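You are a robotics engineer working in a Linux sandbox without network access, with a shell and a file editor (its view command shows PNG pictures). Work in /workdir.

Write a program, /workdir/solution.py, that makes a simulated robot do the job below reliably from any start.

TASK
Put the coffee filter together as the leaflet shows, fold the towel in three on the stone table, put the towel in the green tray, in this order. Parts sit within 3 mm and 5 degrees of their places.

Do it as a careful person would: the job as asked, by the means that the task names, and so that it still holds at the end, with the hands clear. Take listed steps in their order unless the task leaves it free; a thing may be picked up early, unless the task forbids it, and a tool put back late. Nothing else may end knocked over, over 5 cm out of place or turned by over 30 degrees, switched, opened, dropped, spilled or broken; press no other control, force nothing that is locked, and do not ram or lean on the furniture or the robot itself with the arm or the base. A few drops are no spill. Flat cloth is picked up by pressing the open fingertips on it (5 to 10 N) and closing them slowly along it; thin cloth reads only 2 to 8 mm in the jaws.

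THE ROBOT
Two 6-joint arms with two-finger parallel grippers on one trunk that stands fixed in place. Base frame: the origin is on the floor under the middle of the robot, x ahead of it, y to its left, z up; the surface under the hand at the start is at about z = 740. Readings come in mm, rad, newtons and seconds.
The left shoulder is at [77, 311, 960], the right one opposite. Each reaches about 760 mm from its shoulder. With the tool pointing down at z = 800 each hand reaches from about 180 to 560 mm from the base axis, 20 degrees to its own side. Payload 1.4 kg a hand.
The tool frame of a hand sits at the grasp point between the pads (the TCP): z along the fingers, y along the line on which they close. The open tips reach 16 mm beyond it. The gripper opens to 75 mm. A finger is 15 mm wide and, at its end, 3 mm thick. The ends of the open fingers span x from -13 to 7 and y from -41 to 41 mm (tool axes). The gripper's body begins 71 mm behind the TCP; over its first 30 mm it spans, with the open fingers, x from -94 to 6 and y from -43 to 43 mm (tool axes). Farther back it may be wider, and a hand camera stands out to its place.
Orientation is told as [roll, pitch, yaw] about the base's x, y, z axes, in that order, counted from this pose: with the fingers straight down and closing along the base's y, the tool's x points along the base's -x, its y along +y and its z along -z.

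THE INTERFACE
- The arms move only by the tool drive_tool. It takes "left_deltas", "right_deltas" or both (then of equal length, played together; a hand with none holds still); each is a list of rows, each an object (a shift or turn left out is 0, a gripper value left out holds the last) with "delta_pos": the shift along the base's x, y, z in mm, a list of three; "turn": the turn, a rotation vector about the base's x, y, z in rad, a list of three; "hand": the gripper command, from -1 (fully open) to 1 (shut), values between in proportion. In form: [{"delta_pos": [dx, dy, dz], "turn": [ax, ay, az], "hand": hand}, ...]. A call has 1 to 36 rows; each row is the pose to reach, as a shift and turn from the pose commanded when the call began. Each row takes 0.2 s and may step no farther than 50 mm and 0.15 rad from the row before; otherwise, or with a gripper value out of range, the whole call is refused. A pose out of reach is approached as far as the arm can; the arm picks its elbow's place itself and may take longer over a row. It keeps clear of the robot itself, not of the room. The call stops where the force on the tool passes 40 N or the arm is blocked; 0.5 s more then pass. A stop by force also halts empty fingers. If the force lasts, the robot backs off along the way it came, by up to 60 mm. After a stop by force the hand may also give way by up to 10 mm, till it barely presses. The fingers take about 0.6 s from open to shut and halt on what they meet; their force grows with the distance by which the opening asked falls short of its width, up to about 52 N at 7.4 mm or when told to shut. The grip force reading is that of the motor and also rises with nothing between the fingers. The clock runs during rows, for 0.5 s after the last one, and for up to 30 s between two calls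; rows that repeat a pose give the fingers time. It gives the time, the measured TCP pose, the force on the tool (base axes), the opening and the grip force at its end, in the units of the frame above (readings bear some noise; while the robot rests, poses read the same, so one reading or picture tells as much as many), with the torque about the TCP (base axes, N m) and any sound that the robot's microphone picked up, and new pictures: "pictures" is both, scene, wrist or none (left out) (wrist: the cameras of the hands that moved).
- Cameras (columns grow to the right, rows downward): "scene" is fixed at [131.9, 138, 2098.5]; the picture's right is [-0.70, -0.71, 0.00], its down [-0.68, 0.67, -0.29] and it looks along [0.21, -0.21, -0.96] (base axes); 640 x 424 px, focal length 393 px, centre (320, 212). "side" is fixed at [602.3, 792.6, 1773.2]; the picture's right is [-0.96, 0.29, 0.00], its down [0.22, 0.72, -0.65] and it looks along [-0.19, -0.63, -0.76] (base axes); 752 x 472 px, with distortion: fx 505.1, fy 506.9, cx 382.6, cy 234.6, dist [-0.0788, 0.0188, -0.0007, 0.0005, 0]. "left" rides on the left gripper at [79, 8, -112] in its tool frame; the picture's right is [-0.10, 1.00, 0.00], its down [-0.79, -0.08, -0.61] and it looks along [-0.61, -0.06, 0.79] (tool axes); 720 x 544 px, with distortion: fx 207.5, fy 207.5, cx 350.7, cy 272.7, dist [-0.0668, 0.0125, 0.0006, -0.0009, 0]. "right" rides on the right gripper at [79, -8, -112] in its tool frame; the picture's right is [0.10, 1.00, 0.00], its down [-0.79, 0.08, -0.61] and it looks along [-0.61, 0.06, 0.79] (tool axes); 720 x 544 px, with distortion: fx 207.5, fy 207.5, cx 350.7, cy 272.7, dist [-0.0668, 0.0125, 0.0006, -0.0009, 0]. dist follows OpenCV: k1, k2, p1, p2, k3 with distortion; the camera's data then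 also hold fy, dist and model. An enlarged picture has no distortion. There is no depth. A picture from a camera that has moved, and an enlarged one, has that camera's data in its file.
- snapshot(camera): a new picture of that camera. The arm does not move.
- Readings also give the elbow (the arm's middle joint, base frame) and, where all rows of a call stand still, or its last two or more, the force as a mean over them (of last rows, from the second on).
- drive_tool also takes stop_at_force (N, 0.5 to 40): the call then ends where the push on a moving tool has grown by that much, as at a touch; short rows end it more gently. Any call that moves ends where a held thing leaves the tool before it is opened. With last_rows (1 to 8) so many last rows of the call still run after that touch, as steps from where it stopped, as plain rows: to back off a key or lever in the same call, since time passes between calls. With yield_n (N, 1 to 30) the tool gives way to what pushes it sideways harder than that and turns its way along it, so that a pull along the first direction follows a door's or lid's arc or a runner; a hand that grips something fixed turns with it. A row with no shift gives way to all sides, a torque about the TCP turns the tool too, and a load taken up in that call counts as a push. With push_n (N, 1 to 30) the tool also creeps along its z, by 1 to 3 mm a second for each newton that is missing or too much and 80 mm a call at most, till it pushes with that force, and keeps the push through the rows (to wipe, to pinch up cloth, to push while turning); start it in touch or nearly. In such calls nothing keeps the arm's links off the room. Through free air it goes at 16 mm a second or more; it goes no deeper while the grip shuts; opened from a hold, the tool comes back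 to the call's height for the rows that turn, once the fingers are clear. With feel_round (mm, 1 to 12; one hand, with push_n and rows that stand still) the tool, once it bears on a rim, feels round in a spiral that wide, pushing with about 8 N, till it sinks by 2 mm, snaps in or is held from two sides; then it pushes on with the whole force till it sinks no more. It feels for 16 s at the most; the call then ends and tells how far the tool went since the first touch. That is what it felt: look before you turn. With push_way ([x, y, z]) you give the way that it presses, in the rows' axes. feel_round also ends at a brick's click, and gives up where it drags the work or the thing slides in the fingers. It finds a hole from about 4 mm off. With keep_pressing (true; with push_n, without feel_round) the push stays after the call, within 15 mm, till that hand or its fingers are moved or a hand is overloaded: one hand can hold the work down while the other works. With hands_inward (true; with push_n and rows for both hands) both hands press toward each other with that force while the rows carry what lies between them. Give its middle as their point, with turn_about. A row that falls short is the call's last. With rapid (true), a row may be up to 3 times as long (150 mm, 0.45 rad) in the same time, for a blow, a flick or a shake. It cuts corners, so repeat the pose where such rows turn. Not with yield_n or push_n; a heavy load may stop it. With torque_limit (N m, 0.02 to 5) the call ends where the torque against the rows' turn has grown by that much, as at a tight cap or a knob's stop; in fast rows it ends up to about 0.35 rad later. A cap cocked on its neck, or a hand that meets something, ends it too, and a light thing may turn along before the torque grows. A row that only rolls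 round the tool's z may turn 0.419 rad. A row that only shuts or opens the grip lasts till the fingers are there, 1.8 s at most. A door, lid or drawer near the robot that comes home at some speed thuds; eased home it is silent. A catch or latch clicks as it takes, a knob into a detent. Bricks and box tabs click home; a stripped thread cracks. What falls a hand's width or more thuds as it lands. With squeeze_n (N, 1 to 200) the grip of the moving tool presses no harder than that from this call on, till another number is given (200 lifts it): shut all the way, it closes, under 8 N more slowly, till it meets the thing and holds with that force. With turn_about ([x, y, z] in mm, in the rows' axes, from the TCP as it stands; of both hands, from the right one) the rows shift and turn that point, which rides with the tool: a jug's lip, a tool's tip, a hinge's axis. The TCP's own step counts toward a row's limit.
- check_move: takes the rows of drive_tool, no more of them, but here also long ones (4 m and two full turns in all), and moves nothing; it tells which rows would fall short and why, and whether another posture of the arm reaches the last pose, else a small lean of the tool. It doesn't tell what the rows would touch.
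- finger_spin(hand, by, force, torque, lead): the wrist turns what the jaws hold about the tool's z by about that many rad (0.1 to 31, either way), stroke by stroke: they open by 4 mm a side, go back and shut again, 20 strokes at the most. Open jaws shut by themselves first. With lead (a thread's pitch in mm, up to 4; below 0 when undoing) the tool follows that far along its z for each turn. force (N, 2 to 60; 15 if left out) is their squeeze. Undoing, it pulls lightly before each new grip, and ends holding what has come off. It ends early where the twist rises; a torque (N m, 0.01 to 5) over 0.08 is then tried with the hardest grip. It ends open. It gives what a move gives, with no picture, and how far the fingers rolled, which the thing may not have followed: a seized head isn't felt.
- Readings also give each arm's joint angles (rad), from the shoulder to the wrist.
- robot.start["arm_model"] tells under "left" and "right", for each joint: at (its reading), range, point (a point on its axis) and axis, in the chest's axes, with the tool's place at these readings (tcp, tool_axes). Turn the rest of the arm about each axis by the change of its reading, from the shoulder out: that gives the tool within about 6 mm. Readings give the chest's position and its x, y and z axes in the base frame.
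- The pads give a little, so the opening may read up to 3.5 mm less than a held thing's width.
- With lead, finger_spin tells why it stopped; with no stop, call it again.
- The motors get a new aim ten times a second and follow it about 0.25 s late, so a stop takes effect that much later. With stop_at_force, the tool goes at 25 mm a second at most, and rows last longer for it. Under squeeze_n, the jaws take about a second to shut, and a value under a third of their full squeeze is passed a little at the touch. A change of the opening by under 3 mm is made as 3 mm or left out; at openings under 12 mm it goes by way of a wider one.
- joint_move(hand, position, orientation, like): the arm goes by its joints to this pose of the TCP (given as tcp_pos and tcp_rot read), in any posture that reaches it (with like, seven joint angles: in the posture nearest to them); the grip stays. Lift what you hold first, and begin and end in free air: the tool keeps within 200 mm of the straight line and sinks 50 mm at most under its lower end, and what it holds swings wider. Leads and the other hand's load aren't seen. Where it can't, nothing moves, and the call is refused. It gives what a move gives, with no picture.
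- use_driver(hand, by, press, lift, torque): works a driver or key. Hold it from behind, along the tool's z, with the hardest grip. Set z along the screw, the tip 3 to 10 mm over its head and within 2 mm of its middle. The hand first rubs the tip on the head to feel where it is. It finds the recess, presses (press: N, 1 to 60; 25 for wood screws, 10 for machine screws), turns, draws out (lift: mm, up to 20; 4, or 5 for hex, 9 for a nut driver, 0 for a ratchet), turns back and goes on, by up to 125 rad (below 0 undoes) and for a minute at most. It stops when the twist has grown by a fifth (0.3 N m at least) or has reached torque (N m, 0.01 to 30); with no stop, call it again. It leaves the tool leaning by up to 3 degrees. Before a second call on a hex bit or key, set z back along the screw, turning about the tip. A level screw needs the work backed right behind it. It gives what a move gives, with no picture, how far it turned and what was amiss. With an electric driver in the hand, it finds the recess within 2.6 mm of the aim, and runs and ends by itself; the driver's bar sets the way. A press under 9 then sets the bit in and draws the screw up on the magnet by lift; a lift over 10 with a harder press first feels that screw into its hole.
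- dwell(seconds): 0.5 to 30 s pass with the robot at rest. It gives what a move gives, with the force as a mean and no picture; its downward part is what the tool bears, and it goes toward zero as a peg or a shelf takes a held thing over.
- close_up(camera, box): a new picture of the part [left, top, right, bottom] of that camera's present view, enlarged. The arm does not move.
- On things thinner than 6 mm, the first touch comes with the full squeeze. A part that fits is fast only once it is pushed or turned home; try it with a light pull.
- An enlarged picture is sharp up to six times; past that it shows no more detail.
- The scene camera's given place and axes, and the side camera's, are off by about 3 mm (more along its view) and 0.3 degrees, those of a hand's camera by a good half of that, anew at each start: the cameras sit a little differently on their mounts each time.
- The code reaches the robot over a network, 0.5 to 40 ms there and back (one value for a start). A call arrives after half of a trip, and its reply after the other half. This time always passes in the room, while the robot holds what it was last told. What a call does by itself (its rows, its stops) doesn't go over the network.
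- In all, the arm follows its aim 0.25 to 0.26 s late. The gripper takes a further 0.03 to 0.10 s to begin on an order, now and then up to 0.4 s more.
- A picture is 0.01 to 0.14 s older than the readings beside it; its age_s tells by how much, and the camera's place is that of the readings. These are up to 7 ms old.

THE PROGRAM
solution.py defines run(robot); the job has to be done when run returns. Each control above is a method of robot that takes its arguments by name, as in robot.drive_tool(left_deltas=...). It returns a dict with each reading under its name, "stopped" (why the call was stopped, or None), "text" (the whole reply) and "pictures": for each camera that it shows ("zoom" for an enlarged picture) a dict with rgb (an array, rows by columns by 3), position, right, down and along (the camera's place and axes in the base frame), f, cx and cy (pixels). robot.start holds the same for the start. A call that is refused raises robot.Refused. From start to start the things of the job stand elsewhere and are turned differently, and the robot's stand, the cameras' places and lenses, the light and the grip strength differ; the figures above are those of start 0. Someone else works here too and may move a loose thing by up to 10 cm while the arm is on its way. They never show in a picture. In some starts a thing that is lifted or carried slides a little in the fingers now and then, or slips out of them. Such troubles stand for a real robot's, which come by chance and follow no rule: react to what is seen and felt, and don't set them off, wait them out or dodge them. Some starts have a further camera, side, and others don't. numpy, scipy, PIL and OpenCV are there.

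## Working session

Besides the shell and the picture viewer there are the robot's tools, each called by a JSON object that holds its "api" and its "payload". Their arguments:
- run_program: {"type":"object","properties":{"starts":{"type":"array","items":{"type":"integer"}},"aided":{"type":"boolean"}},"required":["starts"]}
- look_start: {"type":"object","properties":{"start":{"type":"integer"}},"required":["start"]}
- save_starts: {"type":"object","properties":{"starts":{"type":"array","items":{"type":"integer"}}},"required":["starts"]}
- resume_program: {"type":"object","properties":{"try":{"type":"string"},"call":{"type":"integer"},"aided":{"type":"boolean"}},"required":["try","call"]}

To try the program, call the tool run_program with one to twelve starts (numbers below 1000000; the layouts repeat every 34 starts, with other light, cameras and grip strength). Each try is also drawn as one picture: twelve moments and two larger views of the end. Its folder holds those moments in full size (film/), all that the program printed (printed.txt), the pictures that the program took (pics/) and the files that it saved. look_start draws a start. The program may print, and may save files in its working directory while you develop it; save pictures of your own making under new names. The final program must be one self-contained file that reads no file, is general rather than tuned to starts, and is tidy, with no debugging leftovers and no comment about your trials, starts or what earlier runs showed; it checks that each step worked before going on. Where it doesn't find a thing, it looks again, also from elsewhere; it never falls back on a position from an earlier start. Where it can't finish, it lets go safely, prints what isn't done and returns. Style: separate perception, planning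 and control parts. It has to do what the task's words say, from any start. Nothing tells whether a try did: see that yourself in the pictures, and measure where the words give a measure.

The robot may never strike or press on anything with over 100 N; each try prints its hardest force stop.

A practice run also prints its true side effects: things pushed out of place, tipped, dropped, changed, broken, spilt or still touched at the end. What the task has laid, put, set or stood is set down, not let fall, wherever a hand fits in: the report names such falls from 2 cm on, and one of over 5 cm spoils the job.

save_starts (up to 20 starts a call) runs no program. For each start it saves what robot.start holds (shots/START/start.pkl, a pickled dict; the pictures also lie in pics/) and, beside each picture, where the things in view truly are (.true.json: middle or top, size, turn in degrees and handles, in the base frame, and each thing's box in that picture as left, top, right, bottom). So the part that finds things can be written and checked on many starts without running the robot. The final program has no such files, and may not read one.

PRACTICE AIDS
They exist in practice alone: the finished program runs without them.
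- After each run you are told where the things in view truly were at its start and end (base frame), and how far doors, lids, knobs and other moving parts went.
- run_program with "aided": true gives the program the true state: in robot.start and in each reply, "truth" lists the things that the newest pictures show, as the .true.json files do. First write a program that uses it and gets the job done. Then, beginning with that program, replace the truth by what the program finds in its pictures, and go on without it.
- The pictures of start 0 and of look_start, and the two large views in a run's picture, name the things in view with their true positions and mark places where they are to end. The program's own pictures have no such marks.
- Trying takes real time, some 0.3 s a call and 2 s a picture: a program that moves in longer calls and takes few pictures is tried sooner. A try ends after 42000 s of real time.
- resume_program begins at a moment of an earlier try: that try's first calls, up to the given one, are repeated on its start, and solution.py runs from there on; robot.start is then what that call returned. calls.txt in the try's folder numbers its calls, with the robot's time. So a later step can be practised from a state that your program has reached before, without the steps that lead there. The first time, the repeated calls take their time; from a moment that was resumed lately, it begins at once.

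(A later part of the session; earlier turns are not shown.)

View /workdir/dev/m.png

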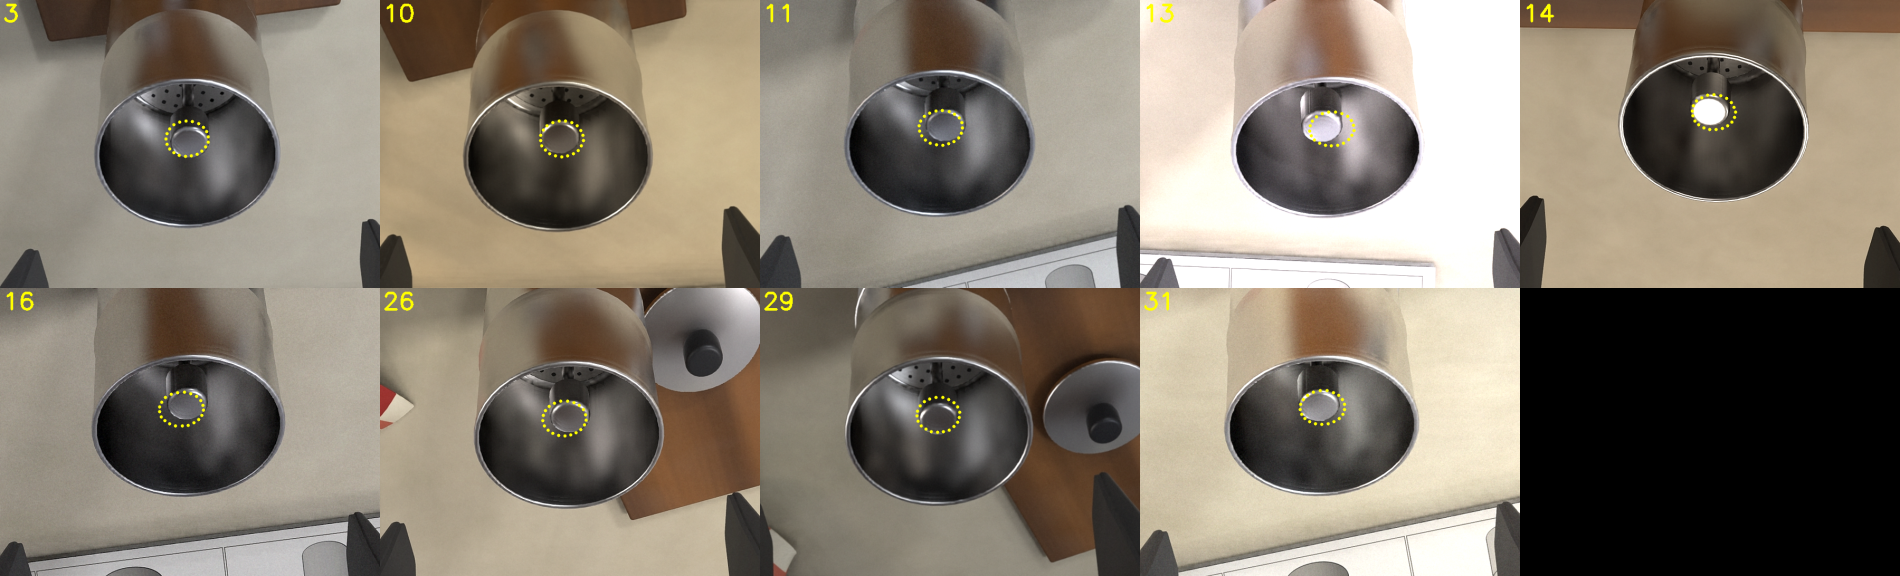

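```bash
cd /workdir; wc -l src/*.py dev/*.py
```

```text
    23 src/a_head.py
   273 src/b_geometry.py
   162 src/d_room.py
   107 src/dd_parts.py
   148 src/e_towel.py
   106 src/f_plan.py
   101 src/fa_plan_filter.py
   161 src/fb_plan_towel.py
   279 src/g_control.py
    80 src/h_job.py
    61 src/k_cloth.py
   325 src/l_filter_job.py
   143 src/m_towel_job.py
    21 dev/S.py
    62 dev/cal0.py
    30 dev/cal1.py
    16 dev/cal2.py
    37 dev/cal3.py
    20 dev/calv.py
    14 dev/calw.py
    16 dev/calx.py
    15 dev/cl0.py
    13 dev/cl1.py
    23 dev/common.py
    20 dev/e1.py
    20 dev/e10.py
    16 dev/e11.py
    22 dev/e12.py
     4 dev/e13.py
    32 dev/e14.py
    21 dev/e2.py
    29 dev/e3.py
    18 dev/e4.py
    14 dev/e5.py
    25 dev/e6.py
    43 dev/e7.py
    16 dev/e8.py
    17 dev/e9.py
    41 dev/fl.py
    37 dev/harness.py
    52 dev/lib0.py
   118 dev/lib1.py
    40 dev/lib1b.py
    18 dev/mont.py
    14 dev/off.py
     9 dev/t1.py
    12 dev/t10.py
    11 dev/t11.py
    40 dev/t12.py
     3 dev/t13.py
     8 dev/t14.py
    27 dev/t2.py
    10 dev/t3.py
     9 dev/t4.py
     7 dev/t5.py
     9 dev/t6.py
    13 dev/t7.py
    11 dev/t8.py
    21 dev/t9.py
    40 dev/tw.py
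    10 dev/v1.py
    11 dev/v2.py
    10 dev/vis.py
     6 dev/z_wrap.py
  3120 total
```

```bash
cd /workdir; cat src/a_head.py src/b_geometry.py
```

```text
"""Assemble the coffee filter, fold the towel in three and lay it in the green tray.

Lengths are in mm, angles in rad, and places in the robot's base frame.
"""
import copy
import itertools

import cv2
import numpy as np
from scipy import ndimage
from scipy.spatial.transform import Rotation

TABLE_Z = 740.0
BOARD_SIZE, BOARD_Z = (300.0, 130.0), TABLE_Z + 8
TRAY_SIZE, TRAY_RIM_Z, TRAY_FLOOR_Z = (340.0, 180.0), TABLE_Z + 22, TABLE_Z + 4
TOWEL_LENGTH, TOWEL_WIDTH = 420.0, 280.0
FULL_OPENING, FINGERTIP = 75.0, np.array([-3.0, 0.0, 16.0])
SIDES = ("left", "right")
UP = np.array([0.0, 0.0, 1.0])


class Failure(Exception):
    """A step could not be done."""


# ======================================================================== geometry

def unit(v):
    v = np.asarray(v, float)
    return v / max(np.linalg.norm(v), 1e-12)


def norm(v):
    return float(np.linalg.norm(v))


def by_worth(entry):
    return entry[0]


def rotation(vector):
    return cv2.Rodrigues(np.asarray(vector, float))[0]


def rotvec(matrix):
    return Rotation.from_matrix(matrix).as_rotvec()


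def turn_onto(a, b):
    """The least rotation that takes the direction a to the direction b."""
    return rotation(unit(np.cross(a, b)) * np.arctan2(norm(np.cross(a, b)), a @ b))


def attitude(roll=0.0, pitch=0.0, yaw=0.0):
    """Tool axes (columns) for angles counted from the fingers-down pose."""
    angles = np.stack(np.broadcast_arrays(roll, pitch, yaw), -1).astype(float)
    turns = Rotation.from_euler("xyz", angles.reshape(-1, 3)).as_matrix()
    return turns.reshape(angles.shape[:-1] + (3, 3)) * [-1.0, 1.0, -1.0]


def yaw_of(axes):
    return angle_of(axes[:2, 1]) - np.pi / 2


def heading(angle):
    return np.stack([np.cos(angle), np.sin(angle)], -1)


def angle_of(v):
    return np.arctan2(np.asarray(v)[..., 1], np.asarray(v)[..., 0])


def wrap(angle, period=2 * np.pi):
    return (angle + period / 2) % period - period / 2


def left_of(v):
    return np.asarray(v)[..., 1::-1] * [-1, 1]


def at(xy, z):
    xy = np.asarray(xy, float)
    return np.stack(np.broadcast_arrays(xy[..., 0], xy[..., 1], z), -1)


def fit(errors, x, mean, spread, scale, rounds=5):
    """Robust least squares: errors far beyond scale count little; x keeps near mean within spread."""
    x, spread = np.array(x, float), np.asarray(spread, float)
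    for _ in range(rounds):
        e = errors(x)
        jacobian = np.array([(errors(x + step) - e) / 1e-4 for step in 1e-4 * np.diag(spread)])
        weighted = jacobian / (scale ** 2 + e * e)
        x -= spread * np.linalg.solve(weighted @ jacobian.T + np.eye(len(x)), weighted @ e + (x - mean) / spread)
    return x


class Rect:
    """A rectangle on the table: middle, direction of the long side, length and width."""

    def __init__(self, middle, angle, length, width):
        self.middle, self.angle = np.array(middle, float), float(angle)
        self.length, self.width = float(length), float(width)
        self.along, self.across = heading(angle), left_of(heading(angle))

    def point(self, along, across):
        return self.middle + np.multiply.outer(along, self.along) + np.multiply.outer(across, self.across)

    def local(self, xy):
        return (np.asarray(xy)[..., :2] - self.middle) @ np.c_[self.along, self.across]

    def distance(self, xy):
        """Signed distance from the outline, negative inside."""
        d = np.abs(self.local(xy)) - [self.length / 2, self.width / 2]
        return np.linalg.norm(np.maximum(d, 0), axis=-1) + np.minimum(d.max(axis=-1), 0)

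    def corners(self):
        return np.array([self.point(a * self.length / 2, b * self.width / 2)
                         for a, b in ((-1, -1), (1, -1), (1, 1), (-1, 1))])


class View:
    """A picture with its camera. Pixel (0, 0) is the middle of the first pixel."""

    def __init__(self, picture):
        self.rgb = np.asarray(picture["rgb"])
        self.position = np.array(picture["position"], float)
        self.axes = Rotation.from_matrix(
            np.array([picture["right"], picture["down"], picture["along"]], float)).as_matrix()
        self.focal = np.array([picture["f"], picture.get("fy", picture["f"])], float)
        self.centre = np.array([picture["cx"], picture["cy"]], float) - 0.5
        self.dist = None if picture.get("dist") is None else np.array(picture["dist"], float)
        self.size = np.array(self.rgb.shape[1::-1])

    def moved(self, turn, shift):
        """The same picture with the camera carried along by x -> turn x + shift."""
        other = copy.copy(self)
        other.position, other.axes = turn @ self.position + shift, self.axes @ turn.T
        return other

    def project(self, points):
        q = (np.asarray(points, float) - self.position) @ self.axes.T
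        xy = q[..., :2] / np.maximum(q[..., 2:], 1e-3)
        if self.dist is not None:
            k1, k2, p1, p2, k3 = self.dist
            x, y = xy[..., 0], xy[..., 1]
            r2 = np.minimum(x * x + y * y, 9.0)
            k = 1 + r2 * (k1 + r2 * (k2 + r2 * k3))
            xy = np.stack([x * k + 2 * p1 * x * y + p2 * (r2 + 2 * x * x),
                           y * k + p1 * (r2 + 2 * y * y) + 2 * p2 * x * y], -1)
        return xy * self.focal + self.centre

    def sees(self, points, margin=0):
        u = self.project(points)
        ahead = (np.asarray(points, float) - self.position) @ self.axes[2] > 1
        return ahead & np.all((u >= margin) & (u <= self.size - 1 - margin), axis=-1)

    def rays(self, pixels):
        xy = (np.asarray(pixels, float) - self.centre) / self.focal
        if self.dist is not None:
            xy = cv2.undistortPointsIter(xy.reshape(-1, 1, 2), np.eye(3), self.dist, None, None,
                                         (cv2.TERM_CRITERIA_COUNT, 20, 0)).reshape(xy.shape)
        d = np.concatenate([xy, np.ones_like(xy[..., :1])], -1) @ self.axes
        return d / np.linalg.norm(d, axis=-1, keepdims=True)

    def on_level(self, pixels, z):
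        d = self.rays(pixels)
        return self.position + d * ((z - self.position[2]) / d[..., 2:])


def sample(image, pixels):
    """Bilinear values of an image at pixel positions given as an array of rows by columns by 2."""
    u = np.asarray(pixels, np.float32)
    return cv2.remap(image, u[..., 0], u[..., 1], cv2.INTER_LINEAR)


class Grid:
    """A map of a level patch of the room: rows run along x, columns along y."""

    def __init__(self, middle, half, step):
        self.step, self.count = step, int(2 * half / step) + 1
        self.origin = np.asarray(middle[:2], float) - half

    def world(self, cells):
        return self.origin + np.asarray(cells, float)[..., ::-1] * self.step

    def cells(self, xy):
        return ((np.asarray(xy, float)[..., :2] - self.origin) / self.step)[..., ::-1]

    def points(self):
        return self.world(np.stack(np.meshgrid(*[np.arange(self.count)] * 2), -1))

    def pixels(self, view, z):
        points = at(self.points(), z)
        return np.where(view.sees(points)[..., None], view.project(points), -9)


class Kinematics:
    """One arm's six working joints (swing, three hinges, wrist yaw, roll), from the robot's model."""

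    JOINTS = [0, 1, 3, 4, 5, 6]

    def __init__(self, model, chest_position, chest_axes):
        origin, axes = np.array(chest_position, float), np.array(chest_axes, float)
        self.zero = np.array(model["at"], float)[self.JOINTS]
        self.limits = np.array(model["range"], float)[self.JOINTS]
        self.points = np.array(model["point"], float)[self.JOINTS] @ axes + origin
        self.axes = np.array([unit(a) for a in np.array(model["axis"], float)[self.JOINTS] @ axes])
        self.tcp = np.array(model["tcp"], float) @ axes + origin
        self.tool = Rotation.from_matrix((np.array(model["tool_axes"], float) @ axes).T).as_matrix()
        self.base = self.points[0, :2]
        wrist = self.points[5] + self.axes[5] * ((self.points[4] - self.points[5]) @ self.axes[5])
        self.wrist = (wrist - self.tcp) @ self.tool
        self.shoulder = np.array([norm(self.points[1, :2] - self.base), self.points[1, 2]])
        self.links = np.linalg.norm(np.diff(np.r_[self.points[1:4], [wrist]], axis=0), axis=1)
        self.shape_zero = self.shape(self.tcp, self.tool)
        self.straight_elbow = self.zero[2] - self.shape_zero[2]
        self.signs = np.sign([wrap(self.shape(*self.forward(self.zero + step)) - self.shape_zero)[i]
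                              for i, step in enumerate(0.05 * np.eye(6))])

    def chain(self, q):
        """Tool position and axes, and a point on and the direction of each joint's axis."""
        turn, shift, points, axes = np.eye(3), np.zeros(3), [], []
        for point, axis, angle in zip(self.points, self.axes, q - self.zero):
            points.append(turn @ point + shift)
            axes.append(turn @ axis)
            step = rotation(axis * angle)
            shift, turn = turn @ (point - step @ point) + shift, turn @ step
        return turn @ self.tcp + shift, turn @ self.tool, np.array(points), np.array(axes)

    def forward(self, q):
        return self.chain(q)[:2]

    def bearing(self, xy):
        return angle_of(np.asarray(xy)[..., :2] - self.base)

    def shape(self, position, axes):
        """The angles from link to link for tool poses, elbow up; not a number out of reach."""
        wrist = position + axes @ self.wrist
        swing = self.bearing(wrist)
        outward, fingers = at(heading(swing), 0), axes[..., 2]
        sideways = np.cross(UP, outward)
        hand = np.arctan2(np.sum(fingers * outward, -1), fingers[..., 2])
        upper, fore, last = self.links
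        out = np.linalg.norm(wrist[..., :2] - self.base, axis=-1) - last * np.sin(hand) - self.shoulder[0]
        up = wrist[..., 2] - last * np.cos(hand) - self.shoulder[1]
        cosine = (out ** 2 + up ** 2 - upper ** 2 - fore ** 2) / (2 * upper * fore)
        elbow = np.arccos(np.where(abs(cosine) < 1, cosine, np.nan))
        shoulder = np.arctan2(out, up) - np.arctan2(fore * np.sin(elbow), upper + fore * np.cos(elbow))
        pivot = np.cross(sideways, fingers)
        return np.stack([swing, shoulder, elbow, hand - shoulder - elbow,
                         np.arcsin(np.clip(np.sum(fingers * sideways, -1), -1, 1)),
                         np.arctan2(np.sum(axes[..., 1] * pivot, -1), np.sum(axes[..., 0] * pivot, -1))], -1)

    def forearm(self, position, axes):
        """Points along the forearm for tool poses."""
        swing, shoulder, elbow = np.moveaxis(self.shape(position, axes)[..., :3, None], -2, 0)
        along = self.links[1] * np.array([0.0, 0.25, 0.5, 0.75])
        out = self.shoulder[0] + self.links[0] * np.sin(shoulder) + along * np.sin(shoulder + elbow)
        up = self.shoulder[1] + self.links[0] * np.cos(shoulder) + along * np.cos(shoulder + elbow)
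        return at(self.base + out[..., None] * heading(swing), up)

    def inverse(self, position, axes):
        """Joint angles for tool poses, within the joints' ranges or not."""
        middle = self.limits.mean(axis=1)
        return middle + wrap(self.zero + self.signs * (self.shape(position, axes) - self.shape_zero) - middle)


class ArmErrors:
    """How an arm's true joint angles differ from those read: offsets, play and sag."""

    PLAY = np.radians([0.1, 0.1, 0.05, 0.12, 0.22, 0.2])
    COMPLIANCE = np.radians([0.0, 0.1, 0.05, 0.6, 0.6, 0.0]) / 100
    MEAN = np.r_[np.zeros(6), 1.0, 1.0]
    SPREAD = np.r_[np.radians([1.2, 1.2, 1.2, 3.5, 2.5, 4.0]), 0.7, 1.0]

    def __init__(self, kinematics, values=MEAN):
        self.kinematics, self.values = kinematics, np.array(values)

    def shift(self, q, lean):
        """True minus read angles; lean is the way (-1 to 1) that each motor last pulled."""
        position, axes, points, joint_axes = self.kinematics.chain(q)
        arms = position + axes @ [-35, 0, -95] - points
        moment = arms[:, 0] * joint_axes[:, 1] - arms[:, 1] * joint_axes[:, 0] - [0, 350, 220, 0, 0, 0]
        return self.values[:6] - self.values[6] * self.PLAY * lean + self.values[7] * self.COMPLIANCE * moment

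    def correct(self, view, q, lean):
        """A hand camera's view, moved from where it was read to where it truly is."""
        p0, r0 = self.kinematics.forward(q)
        p1, r1 = self.kinematics.forward(q + self.shift(q, lean))
        return view.moved(r1 @ r0.T, p1 - r1 @ r0.T @ p0)


def correct_scene(view, error):
    """The scene camera's view, shifted by error[:3] and turned by error[3:]."""
    turn = rotation(error[3:])
    return view.moved(turn, view.position + error[:3] - turn @ view.position)
```

```bash
cd /workdir; cat src/l_filter_job.py
```

```text
# ======================================================================== the job: the filter

class FilterJob:
    """Stack the chamber on the cup, lower the plunger into it and put the lid on."""

    ORDER = (CUP, CHAMBER, PLUNGER, LID)
    TOPS = (None, CUP, CHAMBER, CHAMBER, LID)

    def __init__(self, bench):
        self.bench, self.rig = bench, bench.rig
        self.planner = FilterPlanner(self.rig.arms, bench.slab("tray"), bench.slab("board"))
        self.arm = self.planner.arm
        self.side = self.arm.side
        self.loose, self.cup, self.built = {}, None, 0

    def run(self):
        for _ in range(14):
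            if not self.loose:
                self.survey()
            if self.built < 4 and not self.advance():
                self.loose = {}
            if self.built == 4:
                self.bench.posts = [self.top().post()]
                return
        raise Failure(f"the {self.ORDER[self.built].name} does not go into its place")

    def advance(self):
        """Bring the next part to its place, or nearer to it; tells whether all is still known."""
        planner, part = self.planner, self.loose[self.ORDER[self.built]]
        others = self.others(part.kind)
        if part.kind is CUP:
            if not planner.can_build(part, others):
                return self.relocate(part, lambda spot: planner.can_build(spot, others))
            self.book(part)
            return True
        goal = seated(part.kind, self.cup)
        attitudes = self.grasp(part, goal)
        if attitudes is None:
            return self.relocate(part, lambda spot: len(planner.grasps(spot, goal, others)) > 8)
        return self.add(part, *attitudes)

    # ---- what stands where

    def top(self):
        return seated(self.TOPS[self.built], self.cup)

    def others(self, kind):
        return [part for part in self.loose.values() if part.kind is not kind] + ([self.top()] if self.built else [])

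    def safe_z(self):
        return max([part.post()[3] for part in self.others(None)] + [BOARD_Z + CHAMBER.height + 8]) + 22

    def restack(self, top):
        """Take the place of the whole stack from that of its top part."""
        self.cup = Part(CUP, top.point(CUP.level - top.kind.seat), top.axis)

    def book(self, top):
        self.loose.pop(self.ORDER[self.built], None)
        self.built += 1
        self.restack(top)

    def look(self, middle, radius):
        return Sight(self.rig.close_up(self.side, around(middle, radius)), self.bench.table_colours[self.side])

    def look_at(self, part, reach):
        return self.look(part.centre, part.kind.radius + reach + 12).track(part, reach, 4.0, 0.1)

    def go_and_look(self, xy):
        route = self.planner.look_route(xy, self.safe_z() + 25)
        return route is not None and self.rig.play(route.paths({self.side: FULL_OPENING}))

    def sightings(self):
        """Rays to round steel faces: from the scene camera, then from the hand at several places."""
        board, colours = self.planner.board, self.bench.table_colours
        self.bench.park()
        sight = Sight(self.rig.close_up("scene", around(at(board.middle, BOARD_Z), 250)), colours["scene"])
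        yield sight.view.position, sight.discs(board.middle)
        for along in (-110, 0, 110):
            if self.go_and_look(board.point(along, 0)):
                sight = Sight(self.rig.picture(self.side), colours[self.side])
                yield sight.view.position, sight.discs(board.middle)

    def identify(self, eye, ray, roles):
        """For each role (a kind and the height of its foot), the worth and the fit of the round face on a ray."""
        guesses = [Part(kind, eye + ray * (BOARD_Z - 2 + foot + kind.level - eye[2]) / ray[2]) for kind, foot in roles]
        middle = np.mean([guess.centre for guess in guesses], axis=0)
        if not self.go_and_look(middle):
            return {}
        sight = self.look(middle, 80)
        fits = [sight.track(guess, 11.0, 8.0, 0.25) for guess in guesses]
        return {role: (self.planner.likeness(part, role[1]), part) for role, part in zip(roles, fits)}

    def roles(self, built):
        """What is to be seen when so many parts are in place: the loose ones and the top of the stack."""
        top = [(self.TOPS[built], self.TOPS[built].seat)] if built else []
        return [(kind, 0.0) for kind in self.ORDER[built:]] + top

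    def survey(self):
        """Find the loose parts and the stack, on which the next part may have come to lie."""
        states = [self.built, self.built + 1] if self.built > 1 else [0, 2] if self.built else [0]
        roles, rows = list(dict.fromkeys(role for built in states for role in self.roles(built))), []
        for eye, rays in self.sightings():
            for ray in rays:
                if any(norm(np.cross(max(row.values(), key=by_worth)[1].centre - eye, ray)) < 22 for row in rows):
                    continue
                row = self.identify(eye, ray, roles)
                if any(worth > 0.3 for worth, _ in row.values()):
                    rows.append(row)
                    if self.adopt(states[0], rows):
                        return
            if self.adopt(states[-1], rows):
                return
        raise Failure("a part of the filter is not to be found upright")

    def adopt(self, built, rows):
        """Take it that so many parts are in place, if the faces found bear that out."""
        roles = self.roles(built)
        choices = [[row[role] for row, role in zip(order, roles)] for order in itertools.permutations(rows, len(roles))]
        best = max(choices, key=lambda choice: sum(map(by_worth, choice)), default=None)
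        if best is None or min(map(by_worth, best)) < 0.2:
            return False
        parts = [part for _, part in best]
        if built > self.built and not self.in_place(self.ORDER[built - 1], parts[-1]):
            if self.ORDER[built - 1] is PLUNGER:
                return False
            self.loose, self.cup = {part.kind: part for part in parts}, self.planner.standing(CUP, parts[-1].point(0))
            return True
        self.loose, self.built = {part.kind: part for part in parts[:4 - built]}, built
        if built:
            self.restack(parts[-1])
        return True

    def in_place(self, kind, top):
        """Whether the part just added sits right, judged by a fit to the top of the stack."""
        ground = self.planner.standing(CUP, top.centre).point(0)[2]
        if top.seen < 0.5 or top.tilt > 0.06 or top.point(-top.kind.seat)[2] > ground + 3.5:
            return False
        if kind is not PLUNGER:
            return True
        plunger = Part(PLUNGER, top.point(PLUNGER.seat + PLUNGER.level - CHAMBER.seat), top.axis)
        return self.go_and_look(top.centre) and self.look(top.centre, 45).shows_knob(plunger)

    # ---- handling

    def pad(self):
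        position, axes = self.arm.pose
        return position + axes @ PAD

    def placed(self, held):
        position, axes = self.arm.pose
        return held.moved(axes, position)

    def gripped(self, part):
        position, axes = self.arm.pose
        return part.moved(axes.T, -axes.T @ position)

    def holding(self, kind):
        return abs(self.arm.opening - kind.grip_width + 1.5) < 4

    def travel(self, position, axes, hanging, opening=None):
        """Go over all parts to a pose, with something that hangs this far below the TCP."""
        z = self.safe_z() + hanging
        start, first_axes = self.arm.aim
        poses = [(at(start, max(z, start[2])), first_axes), (at(position, max(z, position[2])), axes, opening),
                 (position, axes)]
        return self.rig.play({self.side: through(self.arm.aim, poses)})

    def pick(self, part, axes):
        """Take a part and lift it; gives it in the tool's frame, or None."""
        kind, rig, side = part.kind, self.rig, self.side
        self.travel(part.point(kind.height + 22) - axes @ PAD, axes, 20, jaw_width(kind))
        found = self.look_at(part, 9.0)
        if found.seen < 0.5:
            return None
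        rig.nudge(side, PAD, found.point(kind.height + 22), 1.5)
        rig.shift(side, found.point(kind.grip_level) - self.pad(), stop_at_force=12.0)
        rig.nudge(side, PAD, found.point(kind.grip_level), 1.2, 3)
        held = self.gripped(found)
        rig.stand({side: [0.0]}, squeeze_n=20.0)
        rig.stand({side: [0.0] * 2}, squeeze_n=45.0)
        rig.shift(side, 20 * found.axis)
        held = self.in_hand(held, 5.0)
        if held is None:
            self.release(kind)
        return held

    def in_hand(self, held, reach, sight=None):
        """The held part anew in the tool's frame, or None if the hand has lost it."""
        if not self.holding(held.kind):
            return None
        part = self.placed(held)
        found = (sight or self.look(part.centre, 50)).track(part, reach, reach, reach / 30, bore=held.kind in TUBES)
        return self.gripped(found) if found.seen > 0.35 else held

    def release(self, kind):
        """Open the fingers and draw them up, clear of all parts."""
        self.rig.stand({self.side: [20.0 if kind is PLUNGER else jaw_width(kind)] * 2})
        self.rig.shift(self.side, max(self.safe_z() + 12 - self.pad()[2], 30) * UP)

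    def set_down(self, held, axes, goal):
        """Stand the held part on a free spot; tells whether it stands there."""
        axes = turn_onto(axes @ held.axis, UP) @ axes
        position = goal.point(14) - axes @ held.point(0)
        if norm(goal.centre - self.placed(held).centre) > 70:
            self.travel(position, axes, held.kind.grip_level + 12)
        else:
            self.rig.move(self.side, position, axes, step=15.0)
        if self.holding(held.kind):
            self.rig.nudge(self.side, held.point(0), goal.point(10), 2.0)
            self.rig.shift(self.side, -13 * UP, stop_at_force=10.0)
        self.release(held.kind)
        self.loose[held.kind] = self.look_at(goal, 8.0)
        return self.loose[held.kind].seen > 0.5

    def grasp(self, part, goal):
        """The best attitudes for taking a part to its goal that the robot itself finds free, or None."""
        for take, give in self.planner.grasps(part, goal, self.others(part.kind))[:40]:
            grip = part.point(part.kind.grip_level - 3) - take @ PAD
            if self.rig.is_clear({self.side: [(at(grip, SAFE_Z), take, None), (grip, take, None)]}):
                return take, give
        return None

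    def relocate(self, part, suits):
        """Stand a part on the nearest spot of the board that suits."""
        for spot in filter(suits, self.planner.spots(part, self.others(part.kind))):
            attitudes = self.grasp(part, spot)
            if attitudes:
                held = self.pick(part, attitudes[0])
                return held is not None and self.set_down(held, attitudes[1], spot)
        raise Failure(f"the hand cannot bring the {part.kind.name} to a good place")

    def hover(self, held, axes, under, offset):
        """Bring the held part's foot to this offset from the stack's rim, and fit both anew.

        None stands for a part that is lost from the hand or from sight.
        """
        far = offset[2] > 15
        leeway = (9.0, 2.0, 0.01, 1.4) if far else (2.5, 0.7, 0.01, 1.1) if offset[2] > 0 else (3.0, 2.0, 0.03, 2.2)
        self.rig.move(self.side, under.centre + offset - axes @ held.point(0), axes, step=15.0)
        for _ in range(3):
            self.rig.nudge(self.side, held.point(0), under.centre + offset, 2.5 if far else 0.9)
            if not self.holding(held.kind):
                return None, under
            rise = max(offset[2] + held.kind.level, 0) / 2
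            sight = self.look(under.centre + rise * UP, 44 + rise / 2)
            if far or held.kind is CHAMBER:
                held = self.in_hand(held, 4.0, sight)
            under = sight.track(under, *leeway)
            if under.seen < 0.4:
                return held, None
            if far or norm((self.placed(held).point(0) - under.centre - offset)[:2]) < 1.0:
                break
        return held, under

    def slip_on(self, held, axes, under):
        """Lean the chamber or the lid, dip its low edge into the rim, sweep that to the wall and right it."""
        out, up = unit(at(-axes[:2, 0], 0)), under.axis
        held, under = self.hover(held, rotation(0.1 * np.cross(UP, out)) @ axes, under, 6 * up - 2.5 * out)
        if held is not None and under is not None:
            part, path = self.placed(held), [self.arm.pose]
            offset = part.point(0) - under.centre
            sweep, upright = max(2.5 - offset @ out, 3.5), turn_onto(part.axis, up) @ path[0][1]
            for depth, ahead, axes, count in ((0.7, 0, path[0][1], 2), (1.2, sweep, path[0][1], 3),
                                              (9.0, sweep + 1.5, upright, 5)):
                foot = part.point(0) - (offset @ up + depth) * up + ahead * out
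                path += line(path[-1], foot - axes @ held.point(0), axes, count=count)
            self.rig.play({self.side: path[1:]}, stop_at_force=11.0)
            held = self.in_hand(held, 3.0)
        return held, under

    def lower_into(self, held, axes, under):
        """Lower the plunger down the middle of the chamber till it is just over the floor."""
        held, under = self.hover(held, axes, under, 5 * under.axis)
        if held is not None and under is not None:
            floor = (PLUNGER.seat - CHAMBER.seat - CHAMBER.height) * under.axis
            for depth in (0.2, 0.85, 0.85):
                way = (under.centre + depth * floor - self.placed(held).point(0)) @ under.axis
                if way < -3 and not self.rig.shift(self.side, way * under.axis, stop_at_force=12.0) and depth < 0.5:
                    return held, under
            if (self.placed(held).point(0) - under.centre - floor)[2] < 15:
                held, found = self.hover(held, self.arm.aim[1], under, floor + 4 * under.axis)
                under = found or under
        return held, under

    def add(self, part, take, give):
        """Take a loose part and seat it on the stack; tells whether all is still known."""
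        kind, held, under = part.kind, self.pick(part, take), self.top()
        if held is None:
            return False
        del self.loose[kind]
        self.travel(under.centre + 28 * UP - give @ held.point(0), give, kind.grip_level + 12)
        for attempt in range(5):
            held, under = self.hover(held, turn_onto(give @ held.axis, under.axis) @ give, under, 28 * UP)
            if held is None or under is None:
                break
            self.restack(under)
            if self.built == 1 and attempt and not self.planner.stands_firm(self.cup):
                break
            insert = self.lower_into if kind is PLUNGER else self.slip_on
            held, under = insert(held, turn_onto(give @ held.axis, under.axis) @ give, under)
            if held is None or under is None:
                break
            self.restack(under)
            above = (self.placed(held).point(0) - seated(kind, self.cup).point(0))[2]
            if above < (8 if kind is PLUNGER else 3 + attempt):
                return self.leave(kind)
            self.rig.shift(self.side, (under.centre[2] + 20 - self.placed(held).point(0)[2]) * UP)
        if self.holding(kind):
            self.rig.shift(self.side, 25 * UP)
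            self.set_down(held, take, next(self.planner.spots(part, self.others(kind))))
        else:
            self.release(kind)
        return False

    def leave(self, kind):
        """Let go of a part on the stack and see how it sits; one that sits badly counts as loose again."""
        self.release(kind)
        top = self.look_at(seated(self.TOPS[self.built + 1], self.cup), 9.0)
        if self.in_place(kind, top):
            self.book(top)
            return True
        self.loose[kind] = top
        return top.seen > 0.5 and kind is not PLUNGER
```

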